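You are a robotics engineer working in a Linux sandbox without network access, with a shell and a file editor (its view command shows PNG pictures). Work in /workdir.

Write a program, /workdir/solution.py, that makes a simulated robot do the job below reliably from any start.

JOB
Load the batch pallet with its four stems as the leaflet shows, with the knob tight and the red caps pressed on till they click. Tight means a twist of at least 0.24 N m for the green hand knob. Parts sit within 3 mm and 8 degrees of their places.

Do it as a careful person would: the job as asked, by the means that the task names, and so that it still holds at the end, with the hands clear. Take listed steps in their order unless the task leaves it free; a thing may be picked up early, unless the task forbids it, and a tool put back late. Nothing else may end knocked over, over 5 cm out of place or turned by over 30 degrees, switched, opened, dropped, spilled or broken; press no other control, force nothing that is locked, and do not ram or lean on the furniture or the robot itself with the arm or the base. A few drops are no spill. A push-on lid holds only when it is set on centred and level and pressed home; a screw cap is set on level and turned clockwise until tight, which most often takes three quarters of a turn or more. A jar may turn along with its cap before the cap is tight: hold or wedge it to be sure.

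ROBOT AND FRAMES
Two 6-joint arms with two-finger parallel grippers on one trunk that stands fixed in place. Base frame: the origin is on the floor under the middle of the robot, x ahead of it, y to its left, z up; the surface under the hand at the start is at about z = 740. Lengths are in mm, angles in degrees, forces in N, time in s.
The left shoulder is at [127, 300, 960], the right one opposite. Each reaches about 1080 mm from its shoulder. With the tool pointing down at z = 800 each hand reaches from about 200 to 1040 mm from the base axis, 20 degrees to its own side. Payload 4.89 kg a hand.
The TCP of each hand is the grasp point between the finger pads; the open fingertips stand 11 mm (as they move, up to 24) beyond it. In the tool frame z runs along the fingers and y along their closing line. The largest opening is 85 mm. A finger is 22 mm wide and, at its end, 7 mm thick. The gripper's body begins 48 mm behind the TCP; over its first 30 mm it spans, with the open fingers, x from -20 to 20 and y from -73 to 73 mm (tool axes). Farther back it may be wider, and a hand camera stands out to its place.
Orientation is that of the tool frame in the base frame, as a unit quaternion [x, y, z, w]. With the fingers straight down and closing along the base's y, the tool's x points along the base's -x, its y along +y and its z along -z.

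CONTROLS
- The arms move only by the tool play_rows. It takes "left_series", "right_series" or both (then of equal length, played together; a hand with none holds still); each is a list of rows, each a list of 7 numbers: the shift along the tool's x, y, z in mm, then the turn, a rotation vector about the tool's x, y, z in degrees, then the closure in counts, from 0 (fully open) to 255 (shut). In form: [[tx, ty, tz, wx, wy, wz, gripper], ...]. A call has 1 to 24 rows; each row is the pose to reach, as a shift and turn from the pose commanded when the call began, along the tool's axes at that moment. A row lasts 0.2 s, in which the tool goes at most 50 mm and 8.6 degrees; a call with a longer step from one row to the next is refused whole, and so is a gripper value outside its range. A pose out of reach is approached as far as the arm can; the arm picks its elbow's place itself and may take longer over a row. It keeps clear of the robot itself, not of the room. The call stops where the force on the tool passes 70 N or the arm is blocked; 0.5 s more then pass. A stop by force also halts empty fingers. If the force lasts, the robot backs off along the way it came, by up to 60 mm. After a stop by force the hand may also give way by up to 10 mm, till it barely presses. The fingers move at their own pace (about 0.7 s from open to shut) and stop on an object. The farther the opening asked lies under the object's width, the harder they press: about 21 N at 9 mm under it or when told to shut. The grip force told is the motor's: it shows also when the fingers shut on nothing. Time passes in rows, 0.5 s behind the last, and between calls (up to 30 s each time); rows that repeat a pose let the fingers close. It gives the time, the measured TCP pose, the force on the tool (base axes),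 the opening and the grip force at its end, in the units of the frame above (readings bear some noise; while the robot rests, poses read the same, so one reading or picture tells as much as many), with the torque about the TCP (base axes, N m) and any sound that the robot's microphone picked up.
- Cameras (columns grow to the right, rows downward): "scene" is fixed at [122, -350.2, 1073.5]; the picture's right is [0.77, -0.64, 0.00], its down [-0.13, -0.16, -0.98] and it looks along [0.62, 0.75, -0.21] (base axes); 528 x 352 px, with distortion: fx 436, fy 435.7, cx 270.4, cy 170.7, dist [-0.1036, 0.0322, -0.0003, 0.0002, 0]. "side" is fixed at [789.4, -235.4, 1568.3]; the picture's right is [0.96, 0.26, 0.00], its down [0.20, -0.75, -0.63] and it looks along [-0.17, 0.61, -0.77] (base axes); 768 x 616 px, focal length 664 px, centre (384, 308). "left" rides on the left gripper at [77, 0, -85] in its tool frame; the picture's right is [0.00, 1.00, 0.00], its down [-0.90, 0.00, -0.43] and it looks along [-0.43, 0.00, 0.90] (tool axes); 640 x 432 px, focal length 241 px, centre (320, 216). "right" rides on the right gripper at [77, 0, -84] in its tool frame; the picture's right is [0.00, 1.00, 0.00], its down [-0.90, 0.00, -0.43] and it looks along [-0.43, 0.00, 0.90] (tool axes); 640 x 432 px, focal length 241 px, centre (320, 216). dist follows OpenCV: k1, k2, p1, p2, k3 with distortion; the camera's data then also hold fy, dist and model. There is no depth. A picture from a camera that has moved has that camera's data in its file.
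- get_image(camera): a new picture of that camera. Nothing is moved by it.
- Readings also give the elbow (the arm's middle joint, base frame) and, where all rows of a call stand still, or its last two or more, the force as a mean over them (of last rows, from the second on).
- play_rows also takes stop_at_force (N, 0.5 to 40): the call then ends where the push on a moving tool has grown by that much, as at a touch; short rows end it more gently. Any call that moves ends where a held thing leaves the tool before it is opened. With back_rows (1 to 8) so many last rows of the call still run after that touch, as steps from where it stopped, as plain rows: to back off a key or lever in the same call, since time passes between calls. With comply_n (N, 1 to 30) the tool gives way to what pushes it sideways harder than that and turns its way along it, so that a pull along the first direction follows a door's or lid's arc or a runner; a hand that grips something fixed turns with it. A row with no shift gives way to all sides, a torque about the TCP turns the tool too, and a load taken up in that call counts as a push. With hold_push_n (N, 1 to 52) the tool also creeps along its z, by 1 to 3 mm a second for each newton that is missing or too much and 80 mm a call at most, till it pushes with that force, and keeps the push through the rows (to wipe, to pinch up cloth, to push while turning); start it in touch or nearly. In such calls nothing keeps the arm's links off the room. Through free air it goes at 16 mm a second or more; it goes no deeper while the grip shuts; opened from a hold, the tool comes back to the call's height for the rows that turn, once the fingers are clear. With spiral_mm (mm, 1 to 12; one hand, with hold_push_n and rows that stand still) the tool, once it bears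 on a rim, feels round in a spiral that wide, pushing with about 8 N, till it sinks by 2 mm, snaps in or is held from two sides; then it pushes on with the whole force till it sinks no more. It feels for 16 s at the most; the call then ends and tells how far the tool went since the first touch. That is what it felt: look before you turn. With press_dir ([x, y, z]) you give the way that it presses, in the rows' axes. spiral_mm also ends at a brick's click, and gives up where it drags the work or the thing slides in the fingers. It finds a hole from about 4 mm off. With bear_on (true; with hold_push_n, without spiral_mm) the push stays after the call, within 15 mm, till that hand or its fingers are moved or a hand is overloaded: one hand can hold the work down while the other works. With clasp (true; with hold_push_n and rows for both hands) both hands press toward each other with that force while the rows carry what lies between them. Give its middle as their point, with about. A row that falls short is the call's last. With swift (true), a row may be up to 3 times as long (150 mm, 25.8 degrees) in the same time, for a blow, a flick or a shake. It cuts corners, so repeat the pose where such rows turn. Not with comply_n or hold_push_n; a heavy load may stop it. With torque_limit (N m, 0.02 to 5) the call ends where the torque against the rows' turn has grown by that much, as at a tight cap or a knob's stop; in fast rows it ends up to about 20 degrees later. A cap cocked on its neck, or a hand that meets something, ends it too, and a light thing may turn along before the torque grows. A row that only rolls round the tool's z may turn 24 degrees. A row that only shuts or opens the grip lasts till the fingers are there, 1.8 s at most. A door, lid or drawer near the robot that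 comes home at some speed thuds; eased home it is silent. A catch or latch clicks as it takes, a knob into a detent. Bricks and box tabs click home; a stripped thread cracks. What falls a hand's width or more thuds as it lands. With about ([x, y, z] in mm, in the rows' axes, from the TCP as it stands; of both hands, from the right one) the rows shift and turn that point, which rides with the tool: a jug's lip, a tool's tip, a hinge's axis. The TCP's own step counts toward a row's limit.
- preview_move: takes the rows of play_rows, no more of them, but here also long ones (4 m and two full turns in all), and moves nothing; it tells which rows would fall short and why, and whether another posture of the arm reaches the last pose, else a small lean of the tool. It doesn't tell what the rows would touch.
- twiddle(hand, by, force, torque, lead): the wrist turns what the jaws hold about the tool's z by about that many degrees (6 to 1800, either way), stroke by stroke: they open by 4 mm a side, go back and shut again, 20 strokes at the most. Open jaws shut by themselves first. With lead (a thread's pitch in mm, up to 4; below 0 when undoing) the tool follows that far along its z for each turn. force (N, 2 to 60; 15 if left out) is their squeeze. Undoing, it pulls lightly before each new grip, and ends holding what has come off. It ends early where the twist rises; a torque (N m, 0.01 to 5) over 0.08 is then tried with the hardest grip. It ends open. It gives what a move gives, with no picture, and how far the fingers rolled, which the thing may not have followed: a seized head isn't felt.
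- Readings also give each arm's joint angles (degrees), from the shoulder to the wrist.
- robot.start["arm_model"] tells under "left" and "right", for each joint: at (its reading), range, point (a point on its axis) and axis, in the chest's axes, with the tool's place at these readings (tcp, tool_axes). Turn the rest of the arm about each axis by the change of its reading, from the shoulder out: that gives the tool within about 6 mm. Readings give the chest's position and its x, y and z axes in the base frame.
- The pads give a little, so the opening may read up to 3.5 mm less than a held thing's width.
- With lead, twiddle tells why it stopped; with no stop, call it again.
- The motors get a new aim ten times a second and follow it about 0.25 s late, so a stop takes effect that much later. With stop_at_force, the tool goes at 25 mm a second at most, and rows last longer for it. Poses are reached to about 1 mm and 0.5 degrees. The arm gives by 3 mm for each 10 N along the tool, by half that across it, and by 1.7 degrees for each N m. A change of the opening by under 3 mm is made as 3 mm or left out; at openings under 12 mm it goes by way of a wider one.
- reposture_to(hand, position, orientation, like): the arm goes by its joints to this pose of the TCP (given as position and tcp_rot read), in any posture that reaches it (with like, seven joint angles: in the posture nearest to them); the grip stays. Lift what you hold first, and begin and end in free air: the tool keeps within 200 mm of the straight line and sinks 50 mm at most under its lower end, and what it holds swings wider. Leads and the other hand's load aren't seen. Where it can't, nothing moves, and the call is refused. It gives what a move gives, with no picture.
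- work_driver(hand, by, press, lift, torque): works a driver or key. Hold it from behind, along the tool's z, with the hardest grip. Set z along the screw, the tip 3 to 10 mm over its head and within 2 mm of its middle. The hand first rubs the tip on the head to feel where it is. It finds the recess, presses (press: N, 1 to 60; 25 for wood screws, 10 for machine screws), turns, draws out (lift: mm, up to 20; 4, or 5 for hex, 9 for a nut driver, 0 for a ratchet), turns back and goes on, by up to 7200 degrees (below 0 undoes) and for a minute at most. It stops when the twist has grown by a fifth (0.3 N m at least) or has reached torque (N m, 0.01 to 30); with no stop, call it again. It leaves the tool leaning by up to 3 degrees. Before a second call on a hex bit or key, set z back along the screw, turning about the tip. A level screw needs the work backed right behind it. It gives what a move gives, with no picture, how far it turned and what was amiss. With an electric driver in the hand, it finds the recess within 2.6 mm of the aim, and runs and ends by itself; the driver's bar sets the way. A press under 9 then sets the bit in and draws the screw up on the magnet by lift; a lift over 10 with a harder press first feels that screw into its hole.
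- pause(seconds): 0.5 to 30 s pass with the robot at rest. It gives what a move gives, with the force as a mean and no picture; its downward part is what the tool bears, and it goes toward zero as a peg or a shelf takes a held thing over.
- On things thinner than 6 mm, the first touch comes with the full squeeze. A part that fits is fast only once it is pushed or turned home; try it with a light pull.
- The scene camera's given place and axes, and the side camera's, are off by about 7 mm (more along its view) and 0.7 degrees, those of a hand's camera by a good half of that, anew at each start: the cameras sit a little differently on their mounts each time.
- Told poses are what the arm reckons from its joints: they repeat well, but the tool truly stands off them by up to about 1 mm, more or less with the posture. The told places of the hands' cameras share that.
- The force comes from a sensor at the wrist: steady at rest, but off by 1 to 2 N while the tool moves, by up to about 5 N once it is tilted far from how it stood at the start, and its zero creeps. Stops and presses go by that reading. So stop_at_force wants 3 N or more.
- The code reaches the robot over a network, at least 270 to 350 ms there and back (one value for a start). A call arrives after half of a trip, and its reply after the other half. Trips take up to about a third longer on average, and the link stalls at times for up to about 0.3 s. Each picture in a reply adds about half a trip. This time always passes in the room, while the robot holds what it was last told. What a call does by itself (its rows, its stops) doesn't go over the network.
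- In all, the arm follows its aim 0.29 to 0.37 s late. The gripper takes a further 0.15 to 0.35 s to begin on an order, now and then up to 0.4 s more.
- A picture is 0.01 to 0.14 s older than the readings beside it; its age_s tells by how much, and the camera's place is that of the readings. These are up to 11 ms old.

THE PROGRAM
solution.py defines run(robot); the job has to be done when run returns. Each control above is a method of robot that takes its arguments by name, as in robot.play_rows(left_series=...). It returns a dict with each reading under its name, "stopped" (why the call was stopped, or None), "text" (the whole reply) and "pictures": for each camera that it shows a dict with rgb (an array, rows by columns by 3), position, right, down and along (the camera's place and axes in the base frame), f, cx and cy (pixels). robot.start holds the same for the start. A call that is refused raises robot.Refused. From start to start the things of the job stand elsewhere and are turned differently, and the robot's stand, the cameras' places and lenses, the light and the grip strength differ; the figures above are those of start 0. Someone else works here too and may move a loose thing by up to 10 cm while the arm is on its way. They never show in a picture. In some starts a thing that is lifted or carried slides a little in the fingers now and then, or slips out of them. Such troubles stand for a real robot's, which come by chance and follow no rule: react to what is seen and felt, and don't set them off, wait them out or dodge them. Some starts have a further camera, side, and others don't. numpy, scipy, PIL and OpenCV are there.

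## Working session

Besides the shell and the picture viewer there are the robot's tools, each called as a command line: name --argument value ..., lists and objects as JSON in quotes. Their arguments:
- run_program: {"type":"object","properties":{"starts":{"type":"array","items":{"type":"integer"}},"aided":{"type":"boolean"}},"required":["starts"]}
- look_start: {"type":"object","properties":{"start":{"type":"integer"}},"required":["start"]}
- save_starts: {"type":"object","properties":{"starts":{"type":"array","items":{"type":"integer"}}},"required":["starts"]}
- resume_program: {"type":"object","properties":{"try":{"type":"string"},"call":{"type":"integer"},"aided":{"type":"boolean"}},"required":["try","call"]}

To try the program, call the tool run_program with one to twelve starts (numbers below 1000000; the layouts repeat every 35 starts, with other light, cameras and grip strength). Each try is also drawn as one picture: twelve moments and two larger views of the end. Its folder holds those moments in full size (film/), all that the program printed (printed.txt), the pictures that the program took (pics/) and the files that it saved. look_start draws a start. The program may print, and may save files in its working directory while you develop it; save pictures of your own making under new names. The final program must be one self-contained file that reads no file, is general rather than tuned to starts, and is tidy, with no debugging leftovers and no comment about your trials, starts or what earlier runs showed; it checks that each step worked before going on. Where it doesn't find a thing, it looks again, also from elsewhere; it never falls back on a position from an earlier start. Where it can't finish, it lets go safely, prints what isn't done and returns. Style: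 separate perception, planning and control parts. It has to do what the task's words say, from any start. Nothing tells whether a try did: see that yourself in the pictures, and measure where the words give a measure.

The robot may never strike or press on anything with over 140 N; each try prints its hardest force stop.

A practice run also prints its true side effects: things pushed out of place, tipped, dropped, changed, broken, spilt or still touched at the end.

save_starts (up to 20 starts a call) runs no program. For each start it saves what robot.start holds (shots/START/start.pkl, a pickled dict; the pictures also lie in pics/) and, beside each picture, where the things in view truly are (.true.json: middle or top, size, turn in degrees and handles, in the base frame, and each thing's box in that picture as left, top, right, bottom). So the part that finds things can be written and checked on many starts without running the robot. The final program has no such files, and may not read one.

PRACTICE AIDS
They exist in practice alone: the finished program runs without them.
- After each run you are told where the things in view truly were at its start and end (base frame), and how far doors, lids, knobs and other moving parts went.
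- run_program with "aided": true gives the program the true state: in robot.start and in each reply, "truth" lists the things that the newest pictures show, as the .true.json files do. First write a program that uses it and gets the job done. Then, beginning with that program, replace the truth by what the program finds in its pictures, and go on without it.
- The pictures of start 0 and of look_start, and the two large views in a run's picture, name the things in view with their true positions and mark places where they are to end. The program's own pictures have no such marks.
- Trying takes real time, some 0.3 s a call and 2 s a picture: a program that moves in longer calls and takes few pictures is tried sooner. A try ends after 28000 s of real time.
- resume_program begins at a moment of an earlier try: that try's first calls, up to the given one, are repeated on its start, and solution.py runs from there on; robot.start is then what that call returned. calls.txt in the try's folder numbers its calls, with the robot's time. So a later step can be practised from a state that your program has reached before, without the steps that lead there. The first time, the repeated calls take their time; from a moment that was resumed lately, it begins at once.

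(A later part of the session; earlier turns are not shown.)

```bash
cd /workdir; cat src/a_base.py
```

```text
"""Load the batch pallet as its leaflet shows.

The left hand does the work and finds everything with its own camera. Lengths are in mm, angles
in degrees and forces in N. A pose is a 4 x 4 matrix, in the robot's base frame unless said
otherwise. The file has five parts: geometry, perception, planning, control and the job itself.
"""
from collections import Counter
from dataclasses import dataclass, replace
from functools import cached_property, lru_cache
from itertools import combinations, product

import cv2
import numpy as np
from scipy.spatial.transform import Rotation

# =================================================================================================
# Geometry: poses, and the shapes of the parts and of the hand
# =================================================================================================

UP = np.array([0.0, 0.0, 1.0])


def shift(x=0.0, y=0.0, z=0.0):
    pose = np.eye(4)
    pose[:3, 3] = x, y, z
    return pose


def turn(x=0.0, y=0.0, z=0.0):
    """The pose that turns by a rotation vector."""
    pose = np.eye(4)
    pose[:3, :3] = cv2.Rodrigues(np.radians([x, y, z]))[0]
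    return pose


def inverse(pose):
    result = np.eye(4)
    result[:3, :3] = pose[:3, :3].T
    result[:3, 3] = -pose[:3, :3].T @ pose[:3, 3]
    return result


def apply(pose, points):
    return np.asarray(points, float) @ pose[:3, :3].T + pose[:3, 3]


def as_step(pose):
    """A pose as six numbers: its shift and its rotation vector."""
    return np.r_[pose[:3, 3], Rotation.from_matrix(pose[:3, :3]).as_rotvec(degrees=True)]


def from_step(step):
    return shift(*step[:3]) @ turn(*step[3:])


def placed(x, y, z, yaw=0.0):
    return shift(x, y, z) @ turn(z=yaw)


def turned_about(point, rotation):
    return shift(*point) @ rotation @ shift(*-np.asarray(point))


def bearing(vector):
    return np.degrees(np.arctan2(vector[1], vector[0]))


def heading(angle):
    return np.array([np.cos(np.radians(angle)), np.sin(np.radians(angle)), 0.0])


def wrapped(angle, period=360.0):
    return (angle + period / 2) % period - period / 2


def tilt_of(pose):
    return np.degrees(np.arccos(np.clip(pose[2, 2], -1, 1)))


def apart(a, b):
    """The level distance between two points."""
    return float(np.hypot(a[0] - b[0], a[1] - b[1]))


def spaced(a, b, spacing):
    """Values or points from a to b, both included, at most so far apart."""
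    return np.linspace(a, b, int(np.ceil(np.linalg.norm(np.subtract(b, a)) / spacing)) + 1)


def segment(a, b, spacing, trim=0.0):
    """Points along a straight edge, and their tangents."""
    a, b = np.asarray(a, float), np.asarray(b, float)
    length = np.linalg.norm(b - a)
    count = max(1, round((length - 2 * trim) / spacing))
    along = trim + (np.arange(count) + 0.5) / count * (length - 2 * trim)
    tangent = (b - a) / length
    return a + along[:, None] * tangent, np.tile(tangent, (count, 1))


def ring(radius, z, spacing):
    """Points round a level circle, and their tangents."""
    count = 4 * max(3, round(np.pi / 2 * radius / spacing))
    angle = np.arange(count) * 2 * np.pi / count
    cos, sin, zero = np.cos(angle), np.sin(angle), np.zeros(count)
    return np.c_[radius * cos, radius * sin, zero + z], np.c_[-sin, cos, zero]


class Block:
    """A box on its own z axis. A hollow one is cut out of the solids and shows only its mouth."""

    def __init__(self, length, width, bottom, top, pose=np.eye(4), hollow=False):
        self.half = np.array([length, width]) / 2
        self.bottom, self.top, self.pose, self.hollow = bottom, top, pose, hollow

    def depth(self, points):
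        x, y, z = np.moveaxis(points, -1, 0)
        return np.minimum(np.minimum(self.half[0] - abs(x), self.half[1] - abs(y)),
                          np.minimum(z - self.bottom, np.inf if self.hollow else self.top - z))

    def skin(self, spacing):
        corners = self.half * [(1, 1), (-1, 1), (-1, -1), (1, -1)]
        for z in spaced(self.bottom, self.top, spacing):
            for a, b in zip(corners, np.roll(corners, 1, axis=0)):
                yield spaced((*a, z), (*b, z), spacing)

    def edges(self, eye, spacing):
        corners = self.half * [(1, 1), (-1, 1), (-1, -1), (1, -1)]
        for a, b in zip(corners, np.roll(corners, 1, axis=0)):
            yield segment((*a, self.top), (*b, self.top), spacing, 1.0)
            if not self.hollow:
                yield segment((*a, self.bottom), (*b, self.bottom), spacing, 1.0)
                yield segment((*a, self.bottom), (*a, self.top), spacing, 1.0)


class Lathe:
    """A turned body, given by (radius, z) pairs from the bottom up; rims are its sharp rings."""

    def __init__(self, profile, rims=None, pose=np.eye(4), hollow=False):
        self.profile = np.array(profile, float)
        self.rims = range(len(profile)) if rims is None else rims
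        self.pose, self.hollow = pose, hollow

    def depth(self, points):
        x, y, z = np.moveaxis(points, -1, 0)
        radii, heights = self.profile.T
        return np.minimum(np.interp(z, heights, radii) - np.hypot(x, y),
                          np.minimum(z - heights[0], np.inf if self.hollow else heights[-1] - z))

    def skin(self, spacing):
        radii, heights = self.profile.T
        for z in spaced(heights[0], heights[-1], spacing):
            yield ring(np.interp(z, heights, radii), z, spacing)[0]
        for radius in np.arange(radii[-1] - 2 * spacing, 0, -2 * spacing):
            yield ring(radius, heights[-1], 2 * spacing)[0]

    def edges(self, eye, spacing):
        if self.hollow:
            yield ring(*self.profile[-1], spacing)
            return
        for index in self.rims:
            yield ring(*self.profile[index], spacing)
        reach, side = max(np.hypot(*eye[:2]), 1e-6), bearing(eye)
        for (r0, z0), (r1, z1) in zip(self.profile, self.profile[1:]):
            grazing = (r0 + (r1 - r0) * (eye[2] - z0) / (z1 - z0)) / reach
            if abs(grazing) < 0.95 and z1 - z0 > 2.5:
                for sign in (1, -1):
                    out = heading(side + sign * np.degrees(np.arccos(grazing)))
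                    yield segment(r0 * out + z0 * UP, r1 * out + z1 * UP, spacing, 0.3)


class Shape:
    """A body made of pieces. A part's frame has its origin under its middle and z upward."""

    RAY = np.r_[np.arange(0.5, 6, 0.75), np.arange(6, 30, 2.0), np.arange(30, 450, 4.0)]

    def __init__(self, *pieces):
        self.pieces = pieces
        self.solids = [apply(piece.pose, np.vstack(list(piece.skin(4.0))))
                       for piece in pieces if not piece.hollow]
        self.skin = np.vstack(self.solids)
        self.middle = (self.skin.min(axis=0) + self.skin.max(axis=0)) / 2
        self.radius = np.linalg.norm(self.skin - self.middle, axis=1).max() + 2

    def depth(self, points):
        """How deep the points lie in the body; below zero outside."""
        solid = np.full(points.shape[:-1], -np.inf)
        for piece in self.pieces:
            depth = piece.depth(apply(inverse(piece.pose), points))
            solid = np.minimum(solid, -depth) if piece.hollow else np.maximum(solid, depth)
        return solid

    def hides(self, points, eye, slack=0.12):
        """Tells which of the points the body hides from the eye."""
        length = np.linalg.norm(eye - points, axis=1)
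        toward = (eye - points) / length[:, None]
        closest = np.einsum("ij,ij->i", self.middle - points, toward)
        miss = np.sum((self.middle - points) ** 2, axis=1) - closest ** 2
        near = (miss[:, None] + (self.RAY - closest[:, None]) ** 2 < self.radius ** 2)
        ray, step = np.nonzero(near & (self.RAY < length[:, None]))
        hidden = np.zeros(len(points), bool)
        hidden[ray[self.depth(points[ray] + self.RAY[step, None] * toward[ray]) > slack]] = True
        return hidden

    def edges(self, eye, spacing):
        """The edge points that can be seen from the eye, and their tangents."""
        points, tangents = [], []
        for piece in self.pieces:
            for spots, ways in piece.edges(apply(inverse(piece.pose), eye), spacing):
                points.append(apply(piece.pose, spots))
                tangents.append(ways @ piece.pose[:3, :3].T)
        points, tangents = np.vstack(points), np.vstack(tangents)
        seen = ~self.hides(points, eye)
        return points[seen], tangents[seen]


def fingertip(gap):
    """How far the fingertips stand beyond the TCP at this opening."""
    return np.sqrt(57.5 ** 2 - (gap / 2 - 5.5) ** 2) - 33.0


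def link(a, b, width, thickness):
    """A bar of the finger linkage between two (y, z) joints."""
    length = np.hypot(b[0] - a[0], b[1] - a[1])
    pose = shift(0, *a) @ turn(x=-np.degrees(np.arctan2(b[0] - a[0], b[1] - a[1])))
    return Block(width, thickness, -thickness / 2, length + thickness / 2, pose)


@lru_cache(maxsize=None)
def hand_shape(gap):
    """The fingers, their linkage and the palm in the tool frame, at an opening in whole mm."""
    half, tip = gap / 2, fingertip(gap)
    elbow = np.array([55.2, -63.5]) + gap / 85 * np.array([6.9, -23.8])
    pieces = [Block(40, 84, -102, -66), Block(34, 56, -66, -50)]
    for side in (1, -1):
        mirror = np.array([side, 1])
        knuckle = mirror * (half + 25.7, tip - 51)
        pieces += [Block(22, 7.5, tip - 38, tip, shift(y=side * (half + 3.75))),
                   Block(16, 5, tip - 38, tip - 11, shift(y=side * (half + 10))),
                   link(mirror * (half + 8, tip - 30), knuckle, 27, 11),
                   link(mirror * (13.2, -77.5), mirror * (half + 7.7, tip - 44.5), 39, 12),
                   link(knuckle, mirror * elbow, 30, 12),
                   link(mirror * elbow, mirror * (30.6, -83.5), 30, 12)]
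    return Shape(*pieces)


FINGERS_DOWN = turn(y=180)
PAD_HALF_WIDTH = 11.0
CAMERA_MOUNT = shift(77, 0, -85) @ turn(y=-25.5) @ turn(z=90)
HAND_BODY = Shape(Lathe([(40, -245), (40, -100)]), Block(20, 34, -122, -82, shift(x=-44)),
                  Block(34, 34, -32, 6, CAMERA_MOUNT), Block(40, 16, -125, -100, shift(x=55)))


@dataclass(frozen=True, eq=False)
class Grip:
    """A stretch of a part's axis that the pads can hold; floor is the lowest they may reach."""
    width: float
    low: float
    high: float
    sides: tuple = tuple(range(0, 360, 15))  # turns of the closing line from the part's y axis
    floor: float = 1.0


@dataclass(frozen=True, eq=False)
class Kind:
    """A kind of part. Its first grip is the one by which it goes onto the pallet."""
    name: str
    colour: str
    shape: Shape
    grips: tuple = ()
    tumbles: tuple = ()  # the turns from upright into the other ways in which it can rest
    oblong: bool = False


PALLET_TOP, PALLET_RADIUS, POST_TOP = 22.0, 85.0, 79.0
POCKETS = [turn(z=90 * k) @ shift(55, 0, PALLET_TOP) for k in range(4)]
PEG_HOLE = turn(z=-45) @ shift(68, 0, PALLET_TOP)
ON_SIDE, ON_END, ON_HEAD = turn(x=90), turn(y=90), turn(y=180)

PALLET = Kind("pallet", "grey", Shape(
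    Lathe([(PALLET_RADIUS, 0), (PALLET_RADIUS, PALLET_TOP)], rims=[1]),
    *[Block(40.5, 24.5, -8, 0, pocket, hollow=True) for pocket in POCKETS],
    Lathe([(4.0, -14), (4.0, 0)], pose=PEG_HOLE, hollow=True),
    Lathe([(3.85, PALLET_TOP), (3.85, POST_TOP - 0.8)], rims=[1])))
NEST = Kind("nest", "blue", Shape(
    Block(39.7, 23.7, 0.3, 21.7), Block(30.7, 14.7, 12, 21.7, hollow=True)),
    (Grip(24, 10.5, 21.7, (0, 180)), Grip(40, 8, 21.7, (90, 270))),
    (ON_SIDE, ON_END, ON_HEAD), oblong=True)
STEM = Kind("stem", "grey", Shape(
    Block(29.4, 13.3, 0.2, 12.8),
    Lathe([(3.05, 12.8), (4, 25), (5.85, 35), (7.3, 45), (7.55, 53), (6.4, 60), (4.5, 68)], rims=[]),
    Lathe([(6.0, 68), (5.6, 78.8), (4.8, 80)], rims=[0, 2])),
    (Grip(12, 66.5, 79), Grip(29.5, 2, 12.8, (90, 270)), Grip(13.3, 2, 12.8, (0, 180))),
    (turn(x=89), turn(y=97.7)), oblong=True)
DISC = Kind("disc", "black", Shape(
    Lathe([(43.8, 0.5), (43.8, 5.8)]), Lathe([(15, 5.8), (15, 19.8)], rims=[1]),
    Lathe([(4.3, -1), (4.3, 19.8)], hollow=True)),
    (Grip(30, 8, 19.8, floor=7.5),))
WASHER = Kind("washer", "yellow", Shape(
    Lathe([(11.85, 0.4), (11.85, 7.7)]), Lathe([(4.5, -1), (4.5, 7.7)], hollow=True),
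    Lathe([(4.5, -4), (4.5, -0.4)], pose=ON_HEAD, hollow=True)),
    (Grip(24, 1.5, 7.7),), (ON_END,))
KNOB = Kind("knob", "green", Shape(
    Lathe([(10, 0), (10, 6.4)], rims=[0]), Lathe([(15.9, 6.4), (15.9, 18.5), (13.5, 22.2)]),
    Lathe([(4.3, -12), (4.3, 0)], pose=ON_HEAD, hollow=True)),
    (Grip(32, 8, 18.5),), (ON_END, ON_HEAD))
CAP = Kind("cap", "red", Shape(
    Lathe([(8.5, 0.6), (8.5, 15.5), (7.1, 17)], rims=[0, 1]),
    Lathe([(6.2, -12), (6.2, -0.6)], pose=ON_HEAD, hollow=True)),
    (Grip(17, 4, 15.5),), (ON_END, ON_HEAD))
PEG = Kind("peg", "yellow", Shape(
    Lathe([(3.7, 0.8), (3.7, 15)], rims=[0]), Lathe([(8.9, 15), (8.9, 35.3)])),
    (Grip(18, 21, 35.3),), (ON_END, ON_HEAD))


@dataclass(eq=False)
class Thing:
    """A part, or the pallet, and where it is."""
    kind: Kind
    pose: np.ndarray

    @property
    def shape(self):
        return self.kind.shape

    @property
    def middle(self):
        return apply(self.pose, self.shape.middle)

    @property
    def yaw(self):
        return bearing(self.pose[:3, 0])


def resting(kind, rotation, point):
    """The pose of a part that is turned so and rests at the height of the point, centred over it."""
    x, y, _ = apply(rotation, kind.shape.middle)
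    return shift(*np.subtract(point, (x, y, apply(rotation, kind.shape.skin)[:, 2].min()))) @ rotation


@dataclass(eq=False)
class Seat:
    """A part's place in the pallet's frame, and the part once it is there."""
    kind: Kind
    pose: np.ndarray
    way_in: float  # how far the part sinks from where it first meets its seat
    base: "Seat" = None  # the seat whose part it goes into or onto
    part: Thing = None


def leaflet_seats():
    """The seats in the order of the leaflet's steps."""
    nests = [Seat(NEST, pocket @ shift(z=-8), 8) for pocket in POCKETS]
    stems = [Seat(STEM, nest.pose @ shift(z=11.7), 10.3, nest) for nest in nests]
    clamp = [Seat(DISC, shift(z=38.3), POST_TOP - 38.3), Seat(WASHER, shift(z=58.3), POST_TOP - 58.3),
             Seat(KNOB, shift(z=66.3), POST_TOP - 66.3)]
    caps = [Seat(CAP, stem.pose @ shift(z=68), 12, stem) for stem in stems]
    return nests + stems + clamp + caps + [Seat(PEG, PEG_HOLE @ shift(z=-14.3), 14.3)]
```

```bash
cd /workdir; cat src/b_see.py
```

```text
# =================================================================================================
# Perception: the hand camera's views, and fitting the shapes to their edges
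# =================================================================================================

CLEAR_EDGE = 0.08  # contrast per pixel, relative to the brightness around, of a trusted edge
DIRECTIONS = 8  # edge directions that a search tells apart

# How far a fit may shift and turn a thing, along and about three axes.
ON_TABLE = (5.0, 5.0, 0.0, 0.0, 0.0, 20.0)
ANYHOW = (5.0, 5.0, 5.0, 15.0, 15.0, 20.0)

# The map of the table: its first cell, the width of a cell and the number of cells along x and y.
MAP_ORIGIN, CELL, MAP_SHAPE = np.array([100.0, -350.0]), 2.0, (576, 726)


def cells(points):
    """The map's indices for these points."""
    index = np.rint((np.asarray(points)[..., :2] - MAP_ORIGIN) / CELL).astype(np.int32)
    return tuple(np.moveaxis(np.clip(index, 0, np.subtract(MAP_SHAPE, 1, dtype=np.int32)), -1, 0))


def round_brush(radius):
    steps = np.arange(-(radius // CELL), radius // CELL + 1) * CELL
    return np.uint8(np.hypot(*np.meshgrid(steps, steps)) <= radius + CELL / 2)


class Camera:
    """What all views share and calibration refines: the mount, and how the bare table looks."""

    def __init__(self):
        self.mount = CAMERA_MOUNT.copy()
        self.wood = np.zeros(3)


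class View:
    """One picture of the hand camera, with the pose of the tool when it was taken."""

    def __init__(self, picture, camera, gap):
        told = shift(*picture["position"])
        axes = np.column_stack([picture["right"], picture["down"], picture["along"]])
        told[:3, :3] = Rotation.from_matrix(axes).as_matrix()
        self.tool, self.camera = told @ inverse(CAMERA_MOUNT), camera
        self.hand = hand_shape(round(gap))
        self.focal, self.centre = picture["f"], np.array([picture["cx"], picture["cy"]]) - 0.5
        rgb = np.asarray(picture["rgb"], np.float32)
        if "dist" in picture:
            lens = np.array([[self.focal, 0, self.centre[0]], [0, picture["fy"], self.centre[1]],
                             [0, 0, 1]])
            rgb = cv2.undistort(rgb, lens, np.asarray(picture["dist"]), None, self.matrix)
        self.size = np.array(rgb.shape[1::-1])
        red, green, blue = np.moveaxis(cv2.GaussianBlur(rgb, (0, 0), 0.6), -1, 0)
        self.opponent = np.dstack([(red + green + blue) / 3, 1.3 * (red - green),
                                   1.3 * (blue - (red + green) / 2)])
        red, green, blue = np.log(np.array([red, green, blue]) + 6)
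        self.tint = np.dstack([red - green, blue - green, (red + green + blue) / 3])

    @property
    def matrix(self):
        return np.array([[self.focal, 0, self.centre[0]], [0, self.focal, self.centre[1]], [0, 0, 1]])

    @property
    def pose(self):
        return self.tool @ self.camera.mount

    @property
    def eye(self):
        return self.pose[:3, 3]

    def project(self, points, mount_step=np.eye(4)):
        local = apply(inverse(self.pose @ mount_step), points)
        return self.centre + self.focal * local[..., :2] / np.maximum(local[..., 2:], 1e-3)

    def framed(self, pixels, margin=4):
        return np.all((pixels > margin) & (pixels < self.size - 1 - margin), axis=-1)

    def shows(self, points, others=()):
        """Tells which points lie in the picture with neither the hand nor the others in front."""
        seen = self.framed(self.project(points))
        for shape, pose in [(self.hand, self.tool)] + [(thing.shape, thing.pose) for thing in others]:
            back = inverse(pose)
            seen[seen] = ~shape.hides(apply(back, points[seen]), apply(back, self.eye), -0.8)
        return seen

    def uncovered(self, things):
        """The pixels that show neither the hand nor one of the things."""
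        mask = np.ones(self.size[::-1], np.uint8)
        for shape, pose in [(self.hand, self.tool)] + [(thing.shape, thing.pose) for thing in things]:
            for solid in shape.solids:
                points = apply(pose, solid)
                points = points[(points - self.eye) @ self.pose[:3, 2] > 10]
                if len(points):
                    cv2.fillConvexPoly(mask, cv2.convexHull(np.int32(self.project(points) + 0.5)), 0)
        return cv2.erode(mask, np.ones((5, 5), np.uint8)) > 0

    def coloured(self, colour):
        """The pixels of this colour, judged against the table's wood; "ground" includes its tape."""
        redder, bluer, lighter = np.moveaxis(self.tint - np.float32(self.camera.wood), -1, 0)
        neutral = (abs(redder + 0.16) < 0.11) & (abs(bluer - 0.26) < 0.14)
        return {"ground": (abs(redder + 0.01) < 0.11) & (bluer < 0.11),
                "grey": neutral & (lighter > -0.85),
                "black": neutral & (lighter < -0.6),
                "blue": (redder < -0.27) & (bluer > 0.46),
                "green": (redder < -0.38) & (bluer < 0.33),
                "red": redder > 0.38,
                "yellow": (abs(redder) < 0.22) & (bluer < -0.2)}[colour]

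    def on_map(self, image, z):
        """The image as it falls on the map at height z; zero where it is seen only at a graze."""
        plane = np.array([[0, CELL, MAP_ORIGIN[0]], [CELL, 0, MAP_ORIGIN[1]], [0, 0, z], [0, 0, 1]])
        mapped = cv2.warpPerspective(np.float32(image), self.matrix @ inverse(self.pose)[:3] @ plane,
                                     MAP_SHAPE[::-1], flags=cv2.INTER_NEAREST | cv2.WARP_INVERSE_MAP)
        row, column = (self.eye[:2] - MAP_ORIGIN) / CELL
        reach = 2 * (self.eye[2] - z) / CELL
        return mapped * cv2.circle(np.zeros(MAP_SHAPE, np.uint8), (int(column), int(row)),
                                   int(reach), 1, -1)

    def outline(self, things, others=(), spacing=2.5):
        """The visible edge points of the things, their pixels and the edges' normals there."""
        points, tangents = [], []
        for thing in things:
            scale = np.linalg.norm(thing.middle - self.eye) / self.focal
            spots, ways = thing.shape.edges(apply(inverse(thing.pose), self.eye), spacing * scale)
            spots = apply(thing.pose, spots)
            seen = self.shows(spots, [other for other in {*others, *things} if other is not thing])
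            points.append(spots[seen])
            tangents.append(ways[seen] @ thing.pose[:3, :3].T)
        points = np.vstack(points)
        pixels = self.project(points)
        along = self.project(points + 0.1 * np.vstack(tangents)) - pixels
        along /= np.maximum(np.linalg.norm(along, axis=1), 1e-9)[:, None]
        return points, pixels, along[:, ::-1] * (-1, 1)

    def contrast(self, pixels, normals, offsets):
        """The contrast across the edges, at evenly spaced offsets (pixels) along their normals."""
        step = offsets[1] - offsets[0]
        half = max(1, round(0.5 / step))
        stations = offsets[0] + step * np.arange(-half, len(offsets) + half)
        line = pixels[:, None] + stations[:, None] * normals[:, None]
        sideways = 0.8 * normals[:, None, ::-1] * (-1, 1)
        profile = sum(cv2.remap(self.opponent, (line + k * sideways).astype(np.float32), None,
                                cv2.INTER_CUBIC, borderMode=cv2.BORDER_REPLICATE)
                      for k in (-1, 0, 1)) / 3
        change = np.linalg.norm(profile[:, 2 * half:] - profile[:, :-2 * half], axis=-1)
        return change / (2 * half * step) / (profile[..., 0].mean(axis=1, keepdims=True) + 30)

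    def nearest_edges(self, pixels, normals, reach):
        """For each pixel the way along its normal to the likeliest edge, and that edge's weight."""
        offsets = np.arange(-reach - 0.5, reach + 0.6, 0.25)
        contrast = self.contrast(pixels, normals, offsets)
        before, here, after = contrast[:, :-2], contrast[:, 1:-1], contrast[:, 2:]
        merit = ((here >= before) & (here > after)) * here
        merit *= np.exp(-1.5 * (offsets[1:-1] / reach) ** 2)
        best = np.arange(len(pixels)), merit.argmax(axis=1)
        bend = np.minimum(before[best] - 2 * here[best] + after[best], -1e-9)
        offset = offsets[1:-1][best[1]] + 0.125 * np.clip((before[best] - after[best]) / bend, -2, 2)
        return offset, np.minimum(here[best] / CLEAR_EDGE, 1) ** 2 * (merit[best] > 0)

    @cached_property
    def edge_maps(self):
        """For each direction, how surely an edge with that normal runs by each pixel (0 to 255)."""
        dx, dy = (cv2.Sobel(self.opponent, cv2.CV_32F, *order, scale=1 / 8) for order in ((1, 0), (0, 1)))
        xx, xy, yy = (np.sum(a * b, axis=-1) for a, b in ((dx, dx), (dx, dy), (dy, dy)))
        clear = (CLEAR_EDGE * (self.opponent[..., 0] + 30)) ** 2
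        maps = []
        for angle in np.arange(DIRECTIONS, dtype=np.float32) * np.pi / DIRECTIONS:
            across = np.cos(angle) ** 2 * xx + np.sin(2 * angle) * xy + np.sin(angle) ** 2 * yy
            sure = np.minimum(across / clear, 1) * (across / (xx + yy + 1e-6)) ** 3
            maps.append(0.6 * cv2.dilate(sure, np.ones((3, 3), np.uint8)) + 0.4 * sure)
        return np.uint8(255 * np.clip(maps, 0, 1))

    def matches(self, things, others, shifts):
        """For each shift of the things, how many of their edge points meet edges, and of how many."""
        points, _, normals = self.outline(things, others, spacing=3.5)
        direction = np.rint(np.arctan2(normals[:, 1], normals[:, 0]) / np.pi * DIRECTIONS)
        lens = self.matrix @ inverse(self.pose)[:3]
        u, v, w = (np.float32(points @ row[:3] + row[3])[:, None] + np.float32(shifts @ row[:3])
                   for row in lens)
        column = np.clip(u / w + 0.5, 0, self.size[0] - 1).astype(int)
        row = np.clip(v / w + 0.5, 0, self.size[1] - 1).astype(int)
        met = self.edge_maps[direction.astype(int)[:, None] % DIRECTIONS, row, column]
        return met.sum(axis=0) / 255, len(points)


@dataclass
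class Match:
    """How well a shape agrees with the views: the share of its edge points found, of so many."""
    share: float = 0.0
    count: int = 0

    @property
    def merit(self):
        return self.count * (self.share - 0.55)


def fit(things, views, others=(), spread=ON_TABLE, axes=np.eye(4), reaches=(4, 2.5, 1.5),
        mount_spread=(0.0,) * 6):
    """Moves the things, as one body, onto the edges in the views and returns their Match.

    spread tells how far they may shift and turn along the axes of the pose given as axes, and
    reaches how many pixels off an edge may lie in each round. With a mount_spread the camera's
    mount is fitted too.
    """
    spread = np.r_[spread, mount_spread]
    free = np.flatnonzero(spread)
    nudges = 1e-2 * np.eye(12)[free]
    pivot = shift(*(things[0].middle - axes[:3, 3])) @ axes
    camera, first_mount = views[0].camera, views[0].camera.mount
    first_poses, total, match = [thing.pose for thing in things], np.zeros(12), Match()
    for reach in reaches:
        slopes, offsets, weights = [], [], []
        for view in views:
            points, pixels, normals = view.outline(things, others)
            if len(points) < 8:
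                continue
            offset, weight = view.nearest_edges(pixels, normals, reach)
            moved = [view.project(apply(pivot @ from_step(nudge[:6]) @ inverse(pivot), points),
                                  from_step(nudge[6:])) for nudge in nudges]
            slopes.append(np.sum((np.array(moved) - pixels) * normals, axis=-1).T / 1e-2)
            offsets.append(offset)
            weights.append(weight)
        if not slopes:
            return Match()
        slopes, offsets, weights = map(np.concatenate, (slopes, offsets, weights))
        step, prior = np.zeros(len(free)), 1 / spread[free] ** 2
        for softness in (reach, reach / 2, reach / 3, reach / 4, reach / 4):
            trust = weights / (1 + ((offsets - slopes @ step) / softness) ** 2)
            step = np.linalg.solve(slopes.T @ (slopes * trust[:, None]) + np.diag(prior),
                                   slopes.T @ (trust * offsets) - prior * total[free])
        total[free] += step
        for thing, pose in zip(things, first_poses):
            thing.pose = pivot @ from_step(total[:6]) @ inverse(pivot) @ pose
        camera.mount = first_mount @ from_step(total[6:])
        match = Match(float(np.mean(weights * (abs(offsets - slopes @ step) < 0.9))), len(offsets))
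    return match


def seek(kind, poses, shifts, views, others=(), tries=4, **fitting):
    """Tries each pose at each shift, fits the likeliest few, and returns the best Thing and Match."""
    guesses = []
    for pose in poses:
        met, count = zip(*(view.matches([Thing(kind, pose)], others, shifts) for view in views))
        met = np.sum(met, axis=0)
        guesses.append((met.max() - 0.5 * sum(count), shift(*shifts[met.argmax()]) @ pose))
    guesses.sort(key=lambda guess: -guess[0])
    things = [Thing(kind, pose) for _, pose in guesses[:tries]]
    return max(((thing, fit([thing], views, others, **fitting)) for thing in things),
               key=lambda result: result[1].merit if result[1].count else -np.inf)


def shifts_within(radius, step=2.0, axes=np.eye(3)[:2]):
    """A grid of shifts along two axes that fills a circle."""
    steps = np.arange(-(radius // step), radius // step + 1) * step
    grid = np.array(list(product(steps, steps)))
    return grid[np.hypot(*grid.T) <= radius] @ axes
```

```bash
cd /workdir; cat src/b2_find.py; cat dev/j_survey.py dev/harness.py dev/lib.py dev/util.py
```

```text
# =================================================================================================
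# Perception: the scene, and finding things in it
# =================================================================================================

class Floor:
    """Where the table is bare, and where something unknown covers it."""

    CLUTTER = 28.0  # the height allowed for trays and the like
    RAMP = 1.9  # the slope allowed for what closes off the table at the back: leaflet and wall

    def __init__(self):
        self.bare, self.covered = np.zeros((2, *MAP_SHAPE), bool)

    def note(self, view, table, things):
        uncovered = view.uncovered(things)
        ground = cv2.erode(np.uint8(view.coloured("ground")), np.ones((3, 3), np.uint8)) > 0
        bare = np.uint8(view.on_map(uncovered & ground, table))
        self.bare |= cv2.morphologyEx(bare, cv2.MORPH_OPEN, round_brush(4)) > 0
        self.covered |= view.on_map(uncovered & ~view.coloured("ground"), table) > 0

    def clutter(self):
        """The map of the heights above the table that the unknown things may have."""
        solid = cv2.morphologyEx(np.uint8(self.covered & ~self.bare), cv2.MORPH_OPEN, round_brush(4))
        _, labels, stats, _ = cv2.connectedComponentsWithStats(np.uint8(self.bare))
        table = self.bare & (stats[labels, cv2.CC_STAT_AREA] > 0.2 * self.bare.sum())
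        behind = np.cumsum(table[::-1], axis=0)[::-1] == 0
        depth = np.cumsum(np.cumsum(behind * solid, axis=0) > 0, axis=0) * CELL
        return np.float32(np.maximum(self.CLUTTER * solid, np.minimum(self.RAMP * depth, 400)))


class Scene:
    """All that is known of the workplace."""

    def __init__(self):
        self.table = 740.0
        self.floor = Floor()
        self.shelf = None  # the corner of the shelf that stands to the left of the arm
        self.pallet = None
        self.seats = leaflet_seats()
        self.loose = []

    @property
    def assembly(self):
        """The pallet and the parts that are in their seats."""
        return [thing for thing in [self.pallet] + [seat.part for seat in self.seats] if thing]

    @property
    def things(self):
        return self.assembly + self.loose

    def pose_of(self, seat):
        """Where the seat's part belongs: on the part that it goes on, as that was seen to sit."""
        pose = self.pallet.pose @ seat.pose
        if seat.base:
            base = seat.base.part
            point = apply(base.pose, (0, 0, seat.pose[2, 3] - seat.base.pose[2, 3]))
            pose = placed(*point[:2], pose[2, 3], base.yaw)
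        return pose

    def missing(self):
        """The kinds of which fewer parts are known than the seats need, with the shortfall."""
        return Counter(seat.kind for seat in self.seats) - Counter(thing.kind for thing in self.things)

    def shelf_distance(self, points):
        if self.shelf is None:
            return np.full(len(points), np.inf)
        return np.hypot(np.maximum(points[:, 0] - self.shelf[0], 0),
                        np.maximum(self.shelf[1] - points[:, 1], 0))


def find_shelf(views):
    """The near corner of the shelf's upright, or None.

    Each face of the upright has a row of slots, and only on the row's true vertical line do the
    views agree about their pattern.
    """
    xs, ys, zs = np.arange(-20, 420, 2.0), np.arange(500, 800, 2.0), np.arange(640, 960, 4.0)
    agreement = np.zeros((len(xs), len(ys)), np.float32)
    brightness = [np.ascontiguousarray(view.tint[..., 2]) for view in views]
    for index, x in enumerate(xs):
        points = np.stack(np.broadcast_arrays(x, ys[:, None], zs), axis=-1)
        patterns = []
        for view, image in zip(views, brightness):
            line = cv2.remap(image, np.float32(view.project(points)), None, cv2.INTER_LINEAR,
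                             borderValue=np.nan)
            pattern = line[:, 4:-4] - (line[:, :-8] + line[:, 8:]) / 2
            patterns.append(np.clip(np.nan_to_num(pattern), -0.5, 0.5))
        agreement[index] = np.min([np.mean(a * b, axis=1) for a, b in combinations(patterns, 2)], axis=0)
    agreement = cv2.dilate(agreement, np.ones((3, 3), np.uint8))
    both_rows = agreement[:-10, :-10] + agreement[10:, 10:]
    row, column = np.unravel_index(cv2.blur(both_rows, (3, 3)).argmax(), both_rows.shape)
    dbg('shelf', both_rows.max(), agreement[row, column], agreement[row + 10, column + 10])
    return np.array([xs[row + 10], ys[column]]) if both_rows.max() > 0.1 else None


def wood_tint(views, table):
    """How the bare table looks: the commonest tint of its middle."""
    grid = np.array(list(product(range(450, 760, 5), range(0, 800, 5), [table])))
    tints = []
    for view in views:
        pixels = view.project(grid)
        columns, rows = np.int32(pixels[view.framed(pixels)].T)
        tints.append(view.tint[rows, columns][view.uncovered(())[rows, columns]])
    return np.median(np.vstack(tints), axis=0)


def votes(views, masks, z, things):
    """For each cell of the map at height z, the share of the views whose mask shows there."""
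    uncovered = [view.uncovered(things) for view in views]
    shown = sum(view.on_map(free, z) for view, free in zip(views, uncovered))
    hits = sum(view.on_map(mask & free, z) for view, mask, free in zip(views, masks, uncovered))
    return hits / np.maximum(shown, min(2, len(views)))


def nearest_views(views, point, count=4):
    showing = [view for view in views if view.shows(np.array([point]))[0]]
    return sorted(showing, key=lambda view: np.linalg.norm(view.eye - point))[:count]


def find_pallet(views, table):
    """The pallet, turned as its peg hole tells, or None."""
    solid = votes(views, [~view.coloured("ground") for view in views], table + PALLET_TOP, ())
    outer = np.float32(round_brush(PALLET_RADIUS + 25))
    inner = np.float32(round_brush(PALLET_RADIUS - 1))
    inner = np.pad(inner, (len(outer) - len(inner)) // 2)
    roundness = cv2.filter2D(solid, -1, inner / inner.sum() - (outer - inner) / (outer - inner).sum())
    centre = MAP_ORIGIN + CELL * np.array(np.unravel_index(roundness.argmax(), MAP_SHAPE))
    views = nearest_views(views, (*centre, table + PALLET_TOP), 3)
    if roundness.max() < 0.55 or not views:
        return None
    poses = [placed(*centre, table, yaw) for yaw in range(0, 90, 5)]
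    pallet, match = seek(PALLET, poses, shifts_within(12), views, reaches=(6, 4, 2.5, 1.5))
    dbg('pallet', roundness.max(), match)
    turn_to_peg_hole(pallet, views)
    return pallet


def turn_to_peg_hole(pallet, views):
    """Of the four quarter turns that suit the pockets, takes the one with a dark spot at the hole."""
    def darkness(pose):
        total = 0.0
        for view, (radius, sign) in product(views, ((1.0, -1), (2.5, -1), (6.5, 2))):
            pixels = view.project(apply(pose @ PEG_HOLE, ring(radius, 0, 2)[0]))
            shades = cv2.remap(view.tint, np.float32([pixels]), None, cv2.INTER_LINEAR,
                               borderMode=cv2.BORDER_REPLICATE)[0, :, 2]
            total += sign * np.median(shades) * view.shows(apply(pose @ PEG_HOLE, [(0, 0, 0)]))[0]
        return total

    dbg('hole', np.array([darkness(pallet.pose @ turn(z=yaw)) for yaw in range(0, 360, 90)]))
    pallet.pose = max((pallet.pose @ turn(z=yaw) for yaw in range(0, 360, 90)), key=darkness)


def likely_spots(kind, views, scene, thorough):
    """Points on the table, and on the pallet, where the views agree on the kind's colour.

    Only a thorough search takes in patches that are too large for the kind.
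    """
    masks = [view.coloured(kind.colour) for view in views]
    known = [thing for thing in scene.things if thing is not scene.pallet]
    patches = votes(views, masks, scene.table + 7, known + [scene.pallet]) > 0.38
    patches &= cv2.blur(np.float32(scene.floor.bare), (41, 41)) > 0.12
    levels = [(scene.table, patches)]
    if thorough:
        deck = np.zeros(MAP_SHAPE, np.uint8)
        deck[cells(scene.pallet.middle)] = 1
        deck = cv2.dilate(deck, round_brush(PALLET_RADIUS)) > 0
        top = scene.table + PALLET_TOP
        levels.append((top, deck & (votes(views, masks, top + 10, known) > 0.38)))
    spots = []
    for level, patches in levels:
        count, labels, stats, _ = cv2.connectedComponentsWithStats(np.uint8(patches))
        for label in range(1, count):
            extent = stats[label, [cv2.CC_STAT_WIDTH, cv2.CC_STAT_HEIGHT]].max() * CELL
            large = extent > 2 * kind.shape.radius + 20
            if stats[label, cv2.CC_STAT_AREA] < 6 or (large and not thorough):
                continue
            points = MAP_ORIGIN + CELL * np.argwhere(labels == label)
            if not large:
                spots.append(np.r_[points.mean(axis=0), level])
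            while large and len(points):
                near = np.hypot(*(points - points[0]).T) < 0.8 * kind.shape.radius
                spots.append(np.r_[points[near].mean(axis=0), level])
                points = points[np.hypot(*(points - spots[-1][:2]).T) > 0.8 * kind.shape.radius]
    return spots


def rest_poses(kind, tumbles, point):
    """Poses of a part that rests at the point in one of these ways, at every yaw that matters."""
    poses = []
    for tumble in tumbles:
        on_axis = abs(tumble[2, 2]) > 0.9
        period = 360 if not on_axis else 180 if kind.oblong else 1
        poses += [resting(kind, turn(z=yaw) @ tumble, point) for yaw in range(0, period, 12)]
    return poses


def identify(kind, spot, views, others, reach):
    """The part of this kind that best explains the views about the spot, and its Match."""
    upright, tumbled = [np.eye(4)], list(kind.tumbles)
    results = [seek(kind, rest_poses(kind, upright, spot), shifts_within(reach), views, others)]
    if results[0][1].share > 0.8:
        tumbled, spot = [t for t in tumbled if t is ON_HEAD], np.r_[results[0][0].middle[:2], spot[2]]
    else:
        reach = max(reach, 0.85 * kind.shape.radius)
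    for tumble in tumbled:
        results.append(seek(kind, rest_poses(kind, [tumble], spot), shifts_within(reach), views,
                            others, tries=3))
    dbg('   identify', kind.name, spot, [(round(m.share, 2), m.count) for t, m in results])
    return max(results, key=lambda result: result[1].merit if result[1].count else -np.inf)

def run(robot):
    R=Hand(robot,'right'); L=Hand(robot,'left'); S=Scene(); P=Planner(L.linkage,S)
    R.move(tool_pose((430,-400,1100)),40)
    V=[]
    for pos,yaw,lean in (((560,400,1060),60,(15,25)),((450,370,1060),45,(15,15)),((350,330,1060),45,(15,15))):
        L.move(tool_pose(pos,yaw,lean),40); V.append(L.look())
    S.shelf=find_shelf(V); dbg('shelf',S.shelf)
    def go(g):
        r=P.route(L.aim,g,L.gap)
        if r is None: dbg('no route'); return False
        L.follow(r)
        t=[l for l in L.reply['text'].split('\n') if 'lean' in l]
        if t: dbg(t)
        return True
    V=[]
    for k,y in enumerate((50,290,530,770)):
        for x in (420,620,820)[::1-2*(k%2)]:
            g=P.viewpoint(np.array([x,y,740.]),325)
            dbg(x,y,None if g is None else np.r_[g[:3,3],yaw_and_lean(g)[0],yaw_and_lean(g)[1]])
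            if g is not None and go(g): V.append(L.look())
    L.camera.wood=wood_tint(V,740); dbg('wood',L.camera.wood)
    S.pallet=find_pallet(V,740)
    for v in V: S.floor.note(v,740,S.things)
    C=[]
    for yaw in (-90,0,90):
        g=P.viewpoint(apply(S.pallet.pose,(0,0,22)),225,yaw); dbg(np.r_[g[:3,3],yaw_and_lean(g)[0],yaw_and_lean(g)[1]]); go(g); C.append(L.look())
    m=fit([S.pallet],C+nearest_views(V,S.pallet.middle,6),spread=(5,5,1.5,0,0,10),reaches=(9,7,5,3,2,1.5),mount_spread=(4,4,4,1,1,1))
    dbg('calib',m,as_step(inverse(CAMERA_MOUNT)@L.camera.mount),S.pallet.pose[:3,3],S.pallet.yaw)


# ---- development harness (not part of the final program) ----
import pickle as _pk, traceback as _tb, time as _time
class _Rec:
    def __init__(s, robot, replay=None):
        s._r = robot; s.log = []; s.Refused = robot.Refused; s.start = robot.start; s._replay = list(replay or [])
        if replay: s.start = s._replay.pop(0)[2]
        s.log.append(('start', {}, s.start))
    def __getattr__(s, name):
        def call(**kw):
            if s._replay:
                n, k, r = s._replay.pop(0)
                assert n == name, ('replay differs', len(s.log), n, name)
            else:
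                try: r = getattr(s._r, name)(**kw)
                except s.Refused as e: r = ('refused', str(e))
            s.log.append((name, kw, r))
            if isinstance(r, tuple): raise s.Refused(r[1])
            return r
        return call
_out = open('log.txt', 'w') if not globals().get('OFFLINE') else None
def dbg(*a):
    print(f'[{len(REC.log)-1}]' if REC else '', *[np.round(x, 2) if isinstance(x, (np.ndarray, float)) else x for x in a], file=_out, flush=True)
REC = None
_run = run
def run(robot):
    global REC
    replay = None
    if RESUME: replay = _pk.load(open(f'/workdir/runs/{RESUME[0]}/rec.pkl', 'rb'))[:RESUME[1] + 1]
    REC = _Rec(robot, replay)
    t0 = _time.process_time()
    try: _run(REC)
    except Exception: dbg(_tb.format_exc()); print(_tb.format_exc()[-600:])
    finally:
        dbg('cpu', _time.process_time() - t0)
        _pk.dump(REC.log, open('rec.pkl', 'wb'))
import sys; sys.path.insert(0,'/workdir/dev')
from util import *
for _f in ('a_base','b_see','b2_find','c_plan','d_control'): exec(compile(open(f'/workdir/src/{_f}.py').read(),f'/workdir/src/{_f}.py','exec'))
def dbg(*a): print(*[np.round(x, 2) if isinstance(x, (np.ndarray, float)) else x for x in a])
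import glob
def rec(name):
    return pickle.load(open(sorted(glob.glob(f'/workdir/runs/{name}*/rec.pkl'))[-1],'rb'))
def views_of(log,mount):
    out=[];gap=85
    for i,(n,k,r) in enumerate(log):
        if isinstance(r,tuple): continue
        gap=r.get('left_finger_gap',gap)
        if n=='get_image' and k['camera']=='left':
            v=View(r['pictures']['left'],mount,gap); v.call=i; v.rgb=np.asarray(r["pictures"]["left"]["rgb"]); out.append(v)
    return out
def draw(v,things,others=(),size=400,full=False,pad=1.2):
    uv=np.vstack([v.outline([t],others)[1] for t in things]) if things else np.zeros((0,2))
    img=v.rgb
    if full or not len(uv):
        im=img.copy()
        for q in uv: im[int(round(q[1])),int(round(q[0]))]=(0,255,255)
        return im
    c=(uv.max(0)+uv.min(0))/2; half=(uv.max(0)-uv.min(0)).max()/2*pad+3
    im=crop(img,c,half,size).copy()
    for q in (uv-c)*size/2/half+size/2: cv2.circle(im,(int(q[0]*16),int(q[1]*16)),14,(0,255,255),-1,cv2.LINE_AA,4)
    return im
import numpy as np, cv2, pickle
def proj(p,X):
    d=np.asarray(X,float)-p['position']
    z=d@p['along']
    return np.stack([p['cx']+p['f']*(d@p['right'])/z,p['cy']+p['f']*(d@p['down'])/z],-1)
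def grid(ims,n):
    h=max(i.shape[0] for i in ims); w=max(i.shape[1] for i in ims)
    ims=[np.pad(i,((0,h-i.shape[0]),(0,w-i.shape[1]),(0,0))) for i in ims]
    while len(ims)%n: ims.append(np.zeros_like(ims[0]))
    return np.vstack([np.hstack(ims[i:i+n]) for i in range(0,len(ims),n)])
def crop(img,c,half,size):
    s=size/(2*half)
    M=np.array([[s,0,size/2-s*c[0]],[0,s,size/2-s*c[1]]])
    return cv2.warpAffine(img,M,(size,size),flags=cv2.INTER_CUBIC)
def save(f,rgb): cv2.imwrite(f,np.ascontiguousarray(rgb[:,:,::-1]))
def ortho(p,z,x0,x1,y0,y1,res=1.0):
    xs=np.arange(x1,x0,-res); ys=np.arange(y1,y0,-res)
    X,Y=np.meshgrid(xs,ys,indexing='ij')
    P=np.stack([X,Y,np.full_like(X,z)],-1)
    uv=proj(p,P).astype(np.float32)-.5
    uv[((P-p['position'])@p['along'])<10]=-99
    return cv2.remap(p['rgb'],uv[...,0],uv[...,1],cv2.INTER_LINEAR)
def truth(i):
    import glob,json
    T={}
    for f in glob.glob(f'/workdir/shots/{i}/pics/*.true.json'):
        for t in json.load(open(f))['things']: T[(t['name'],tuple(t['centre']))]=t
    return list(T.values())
```

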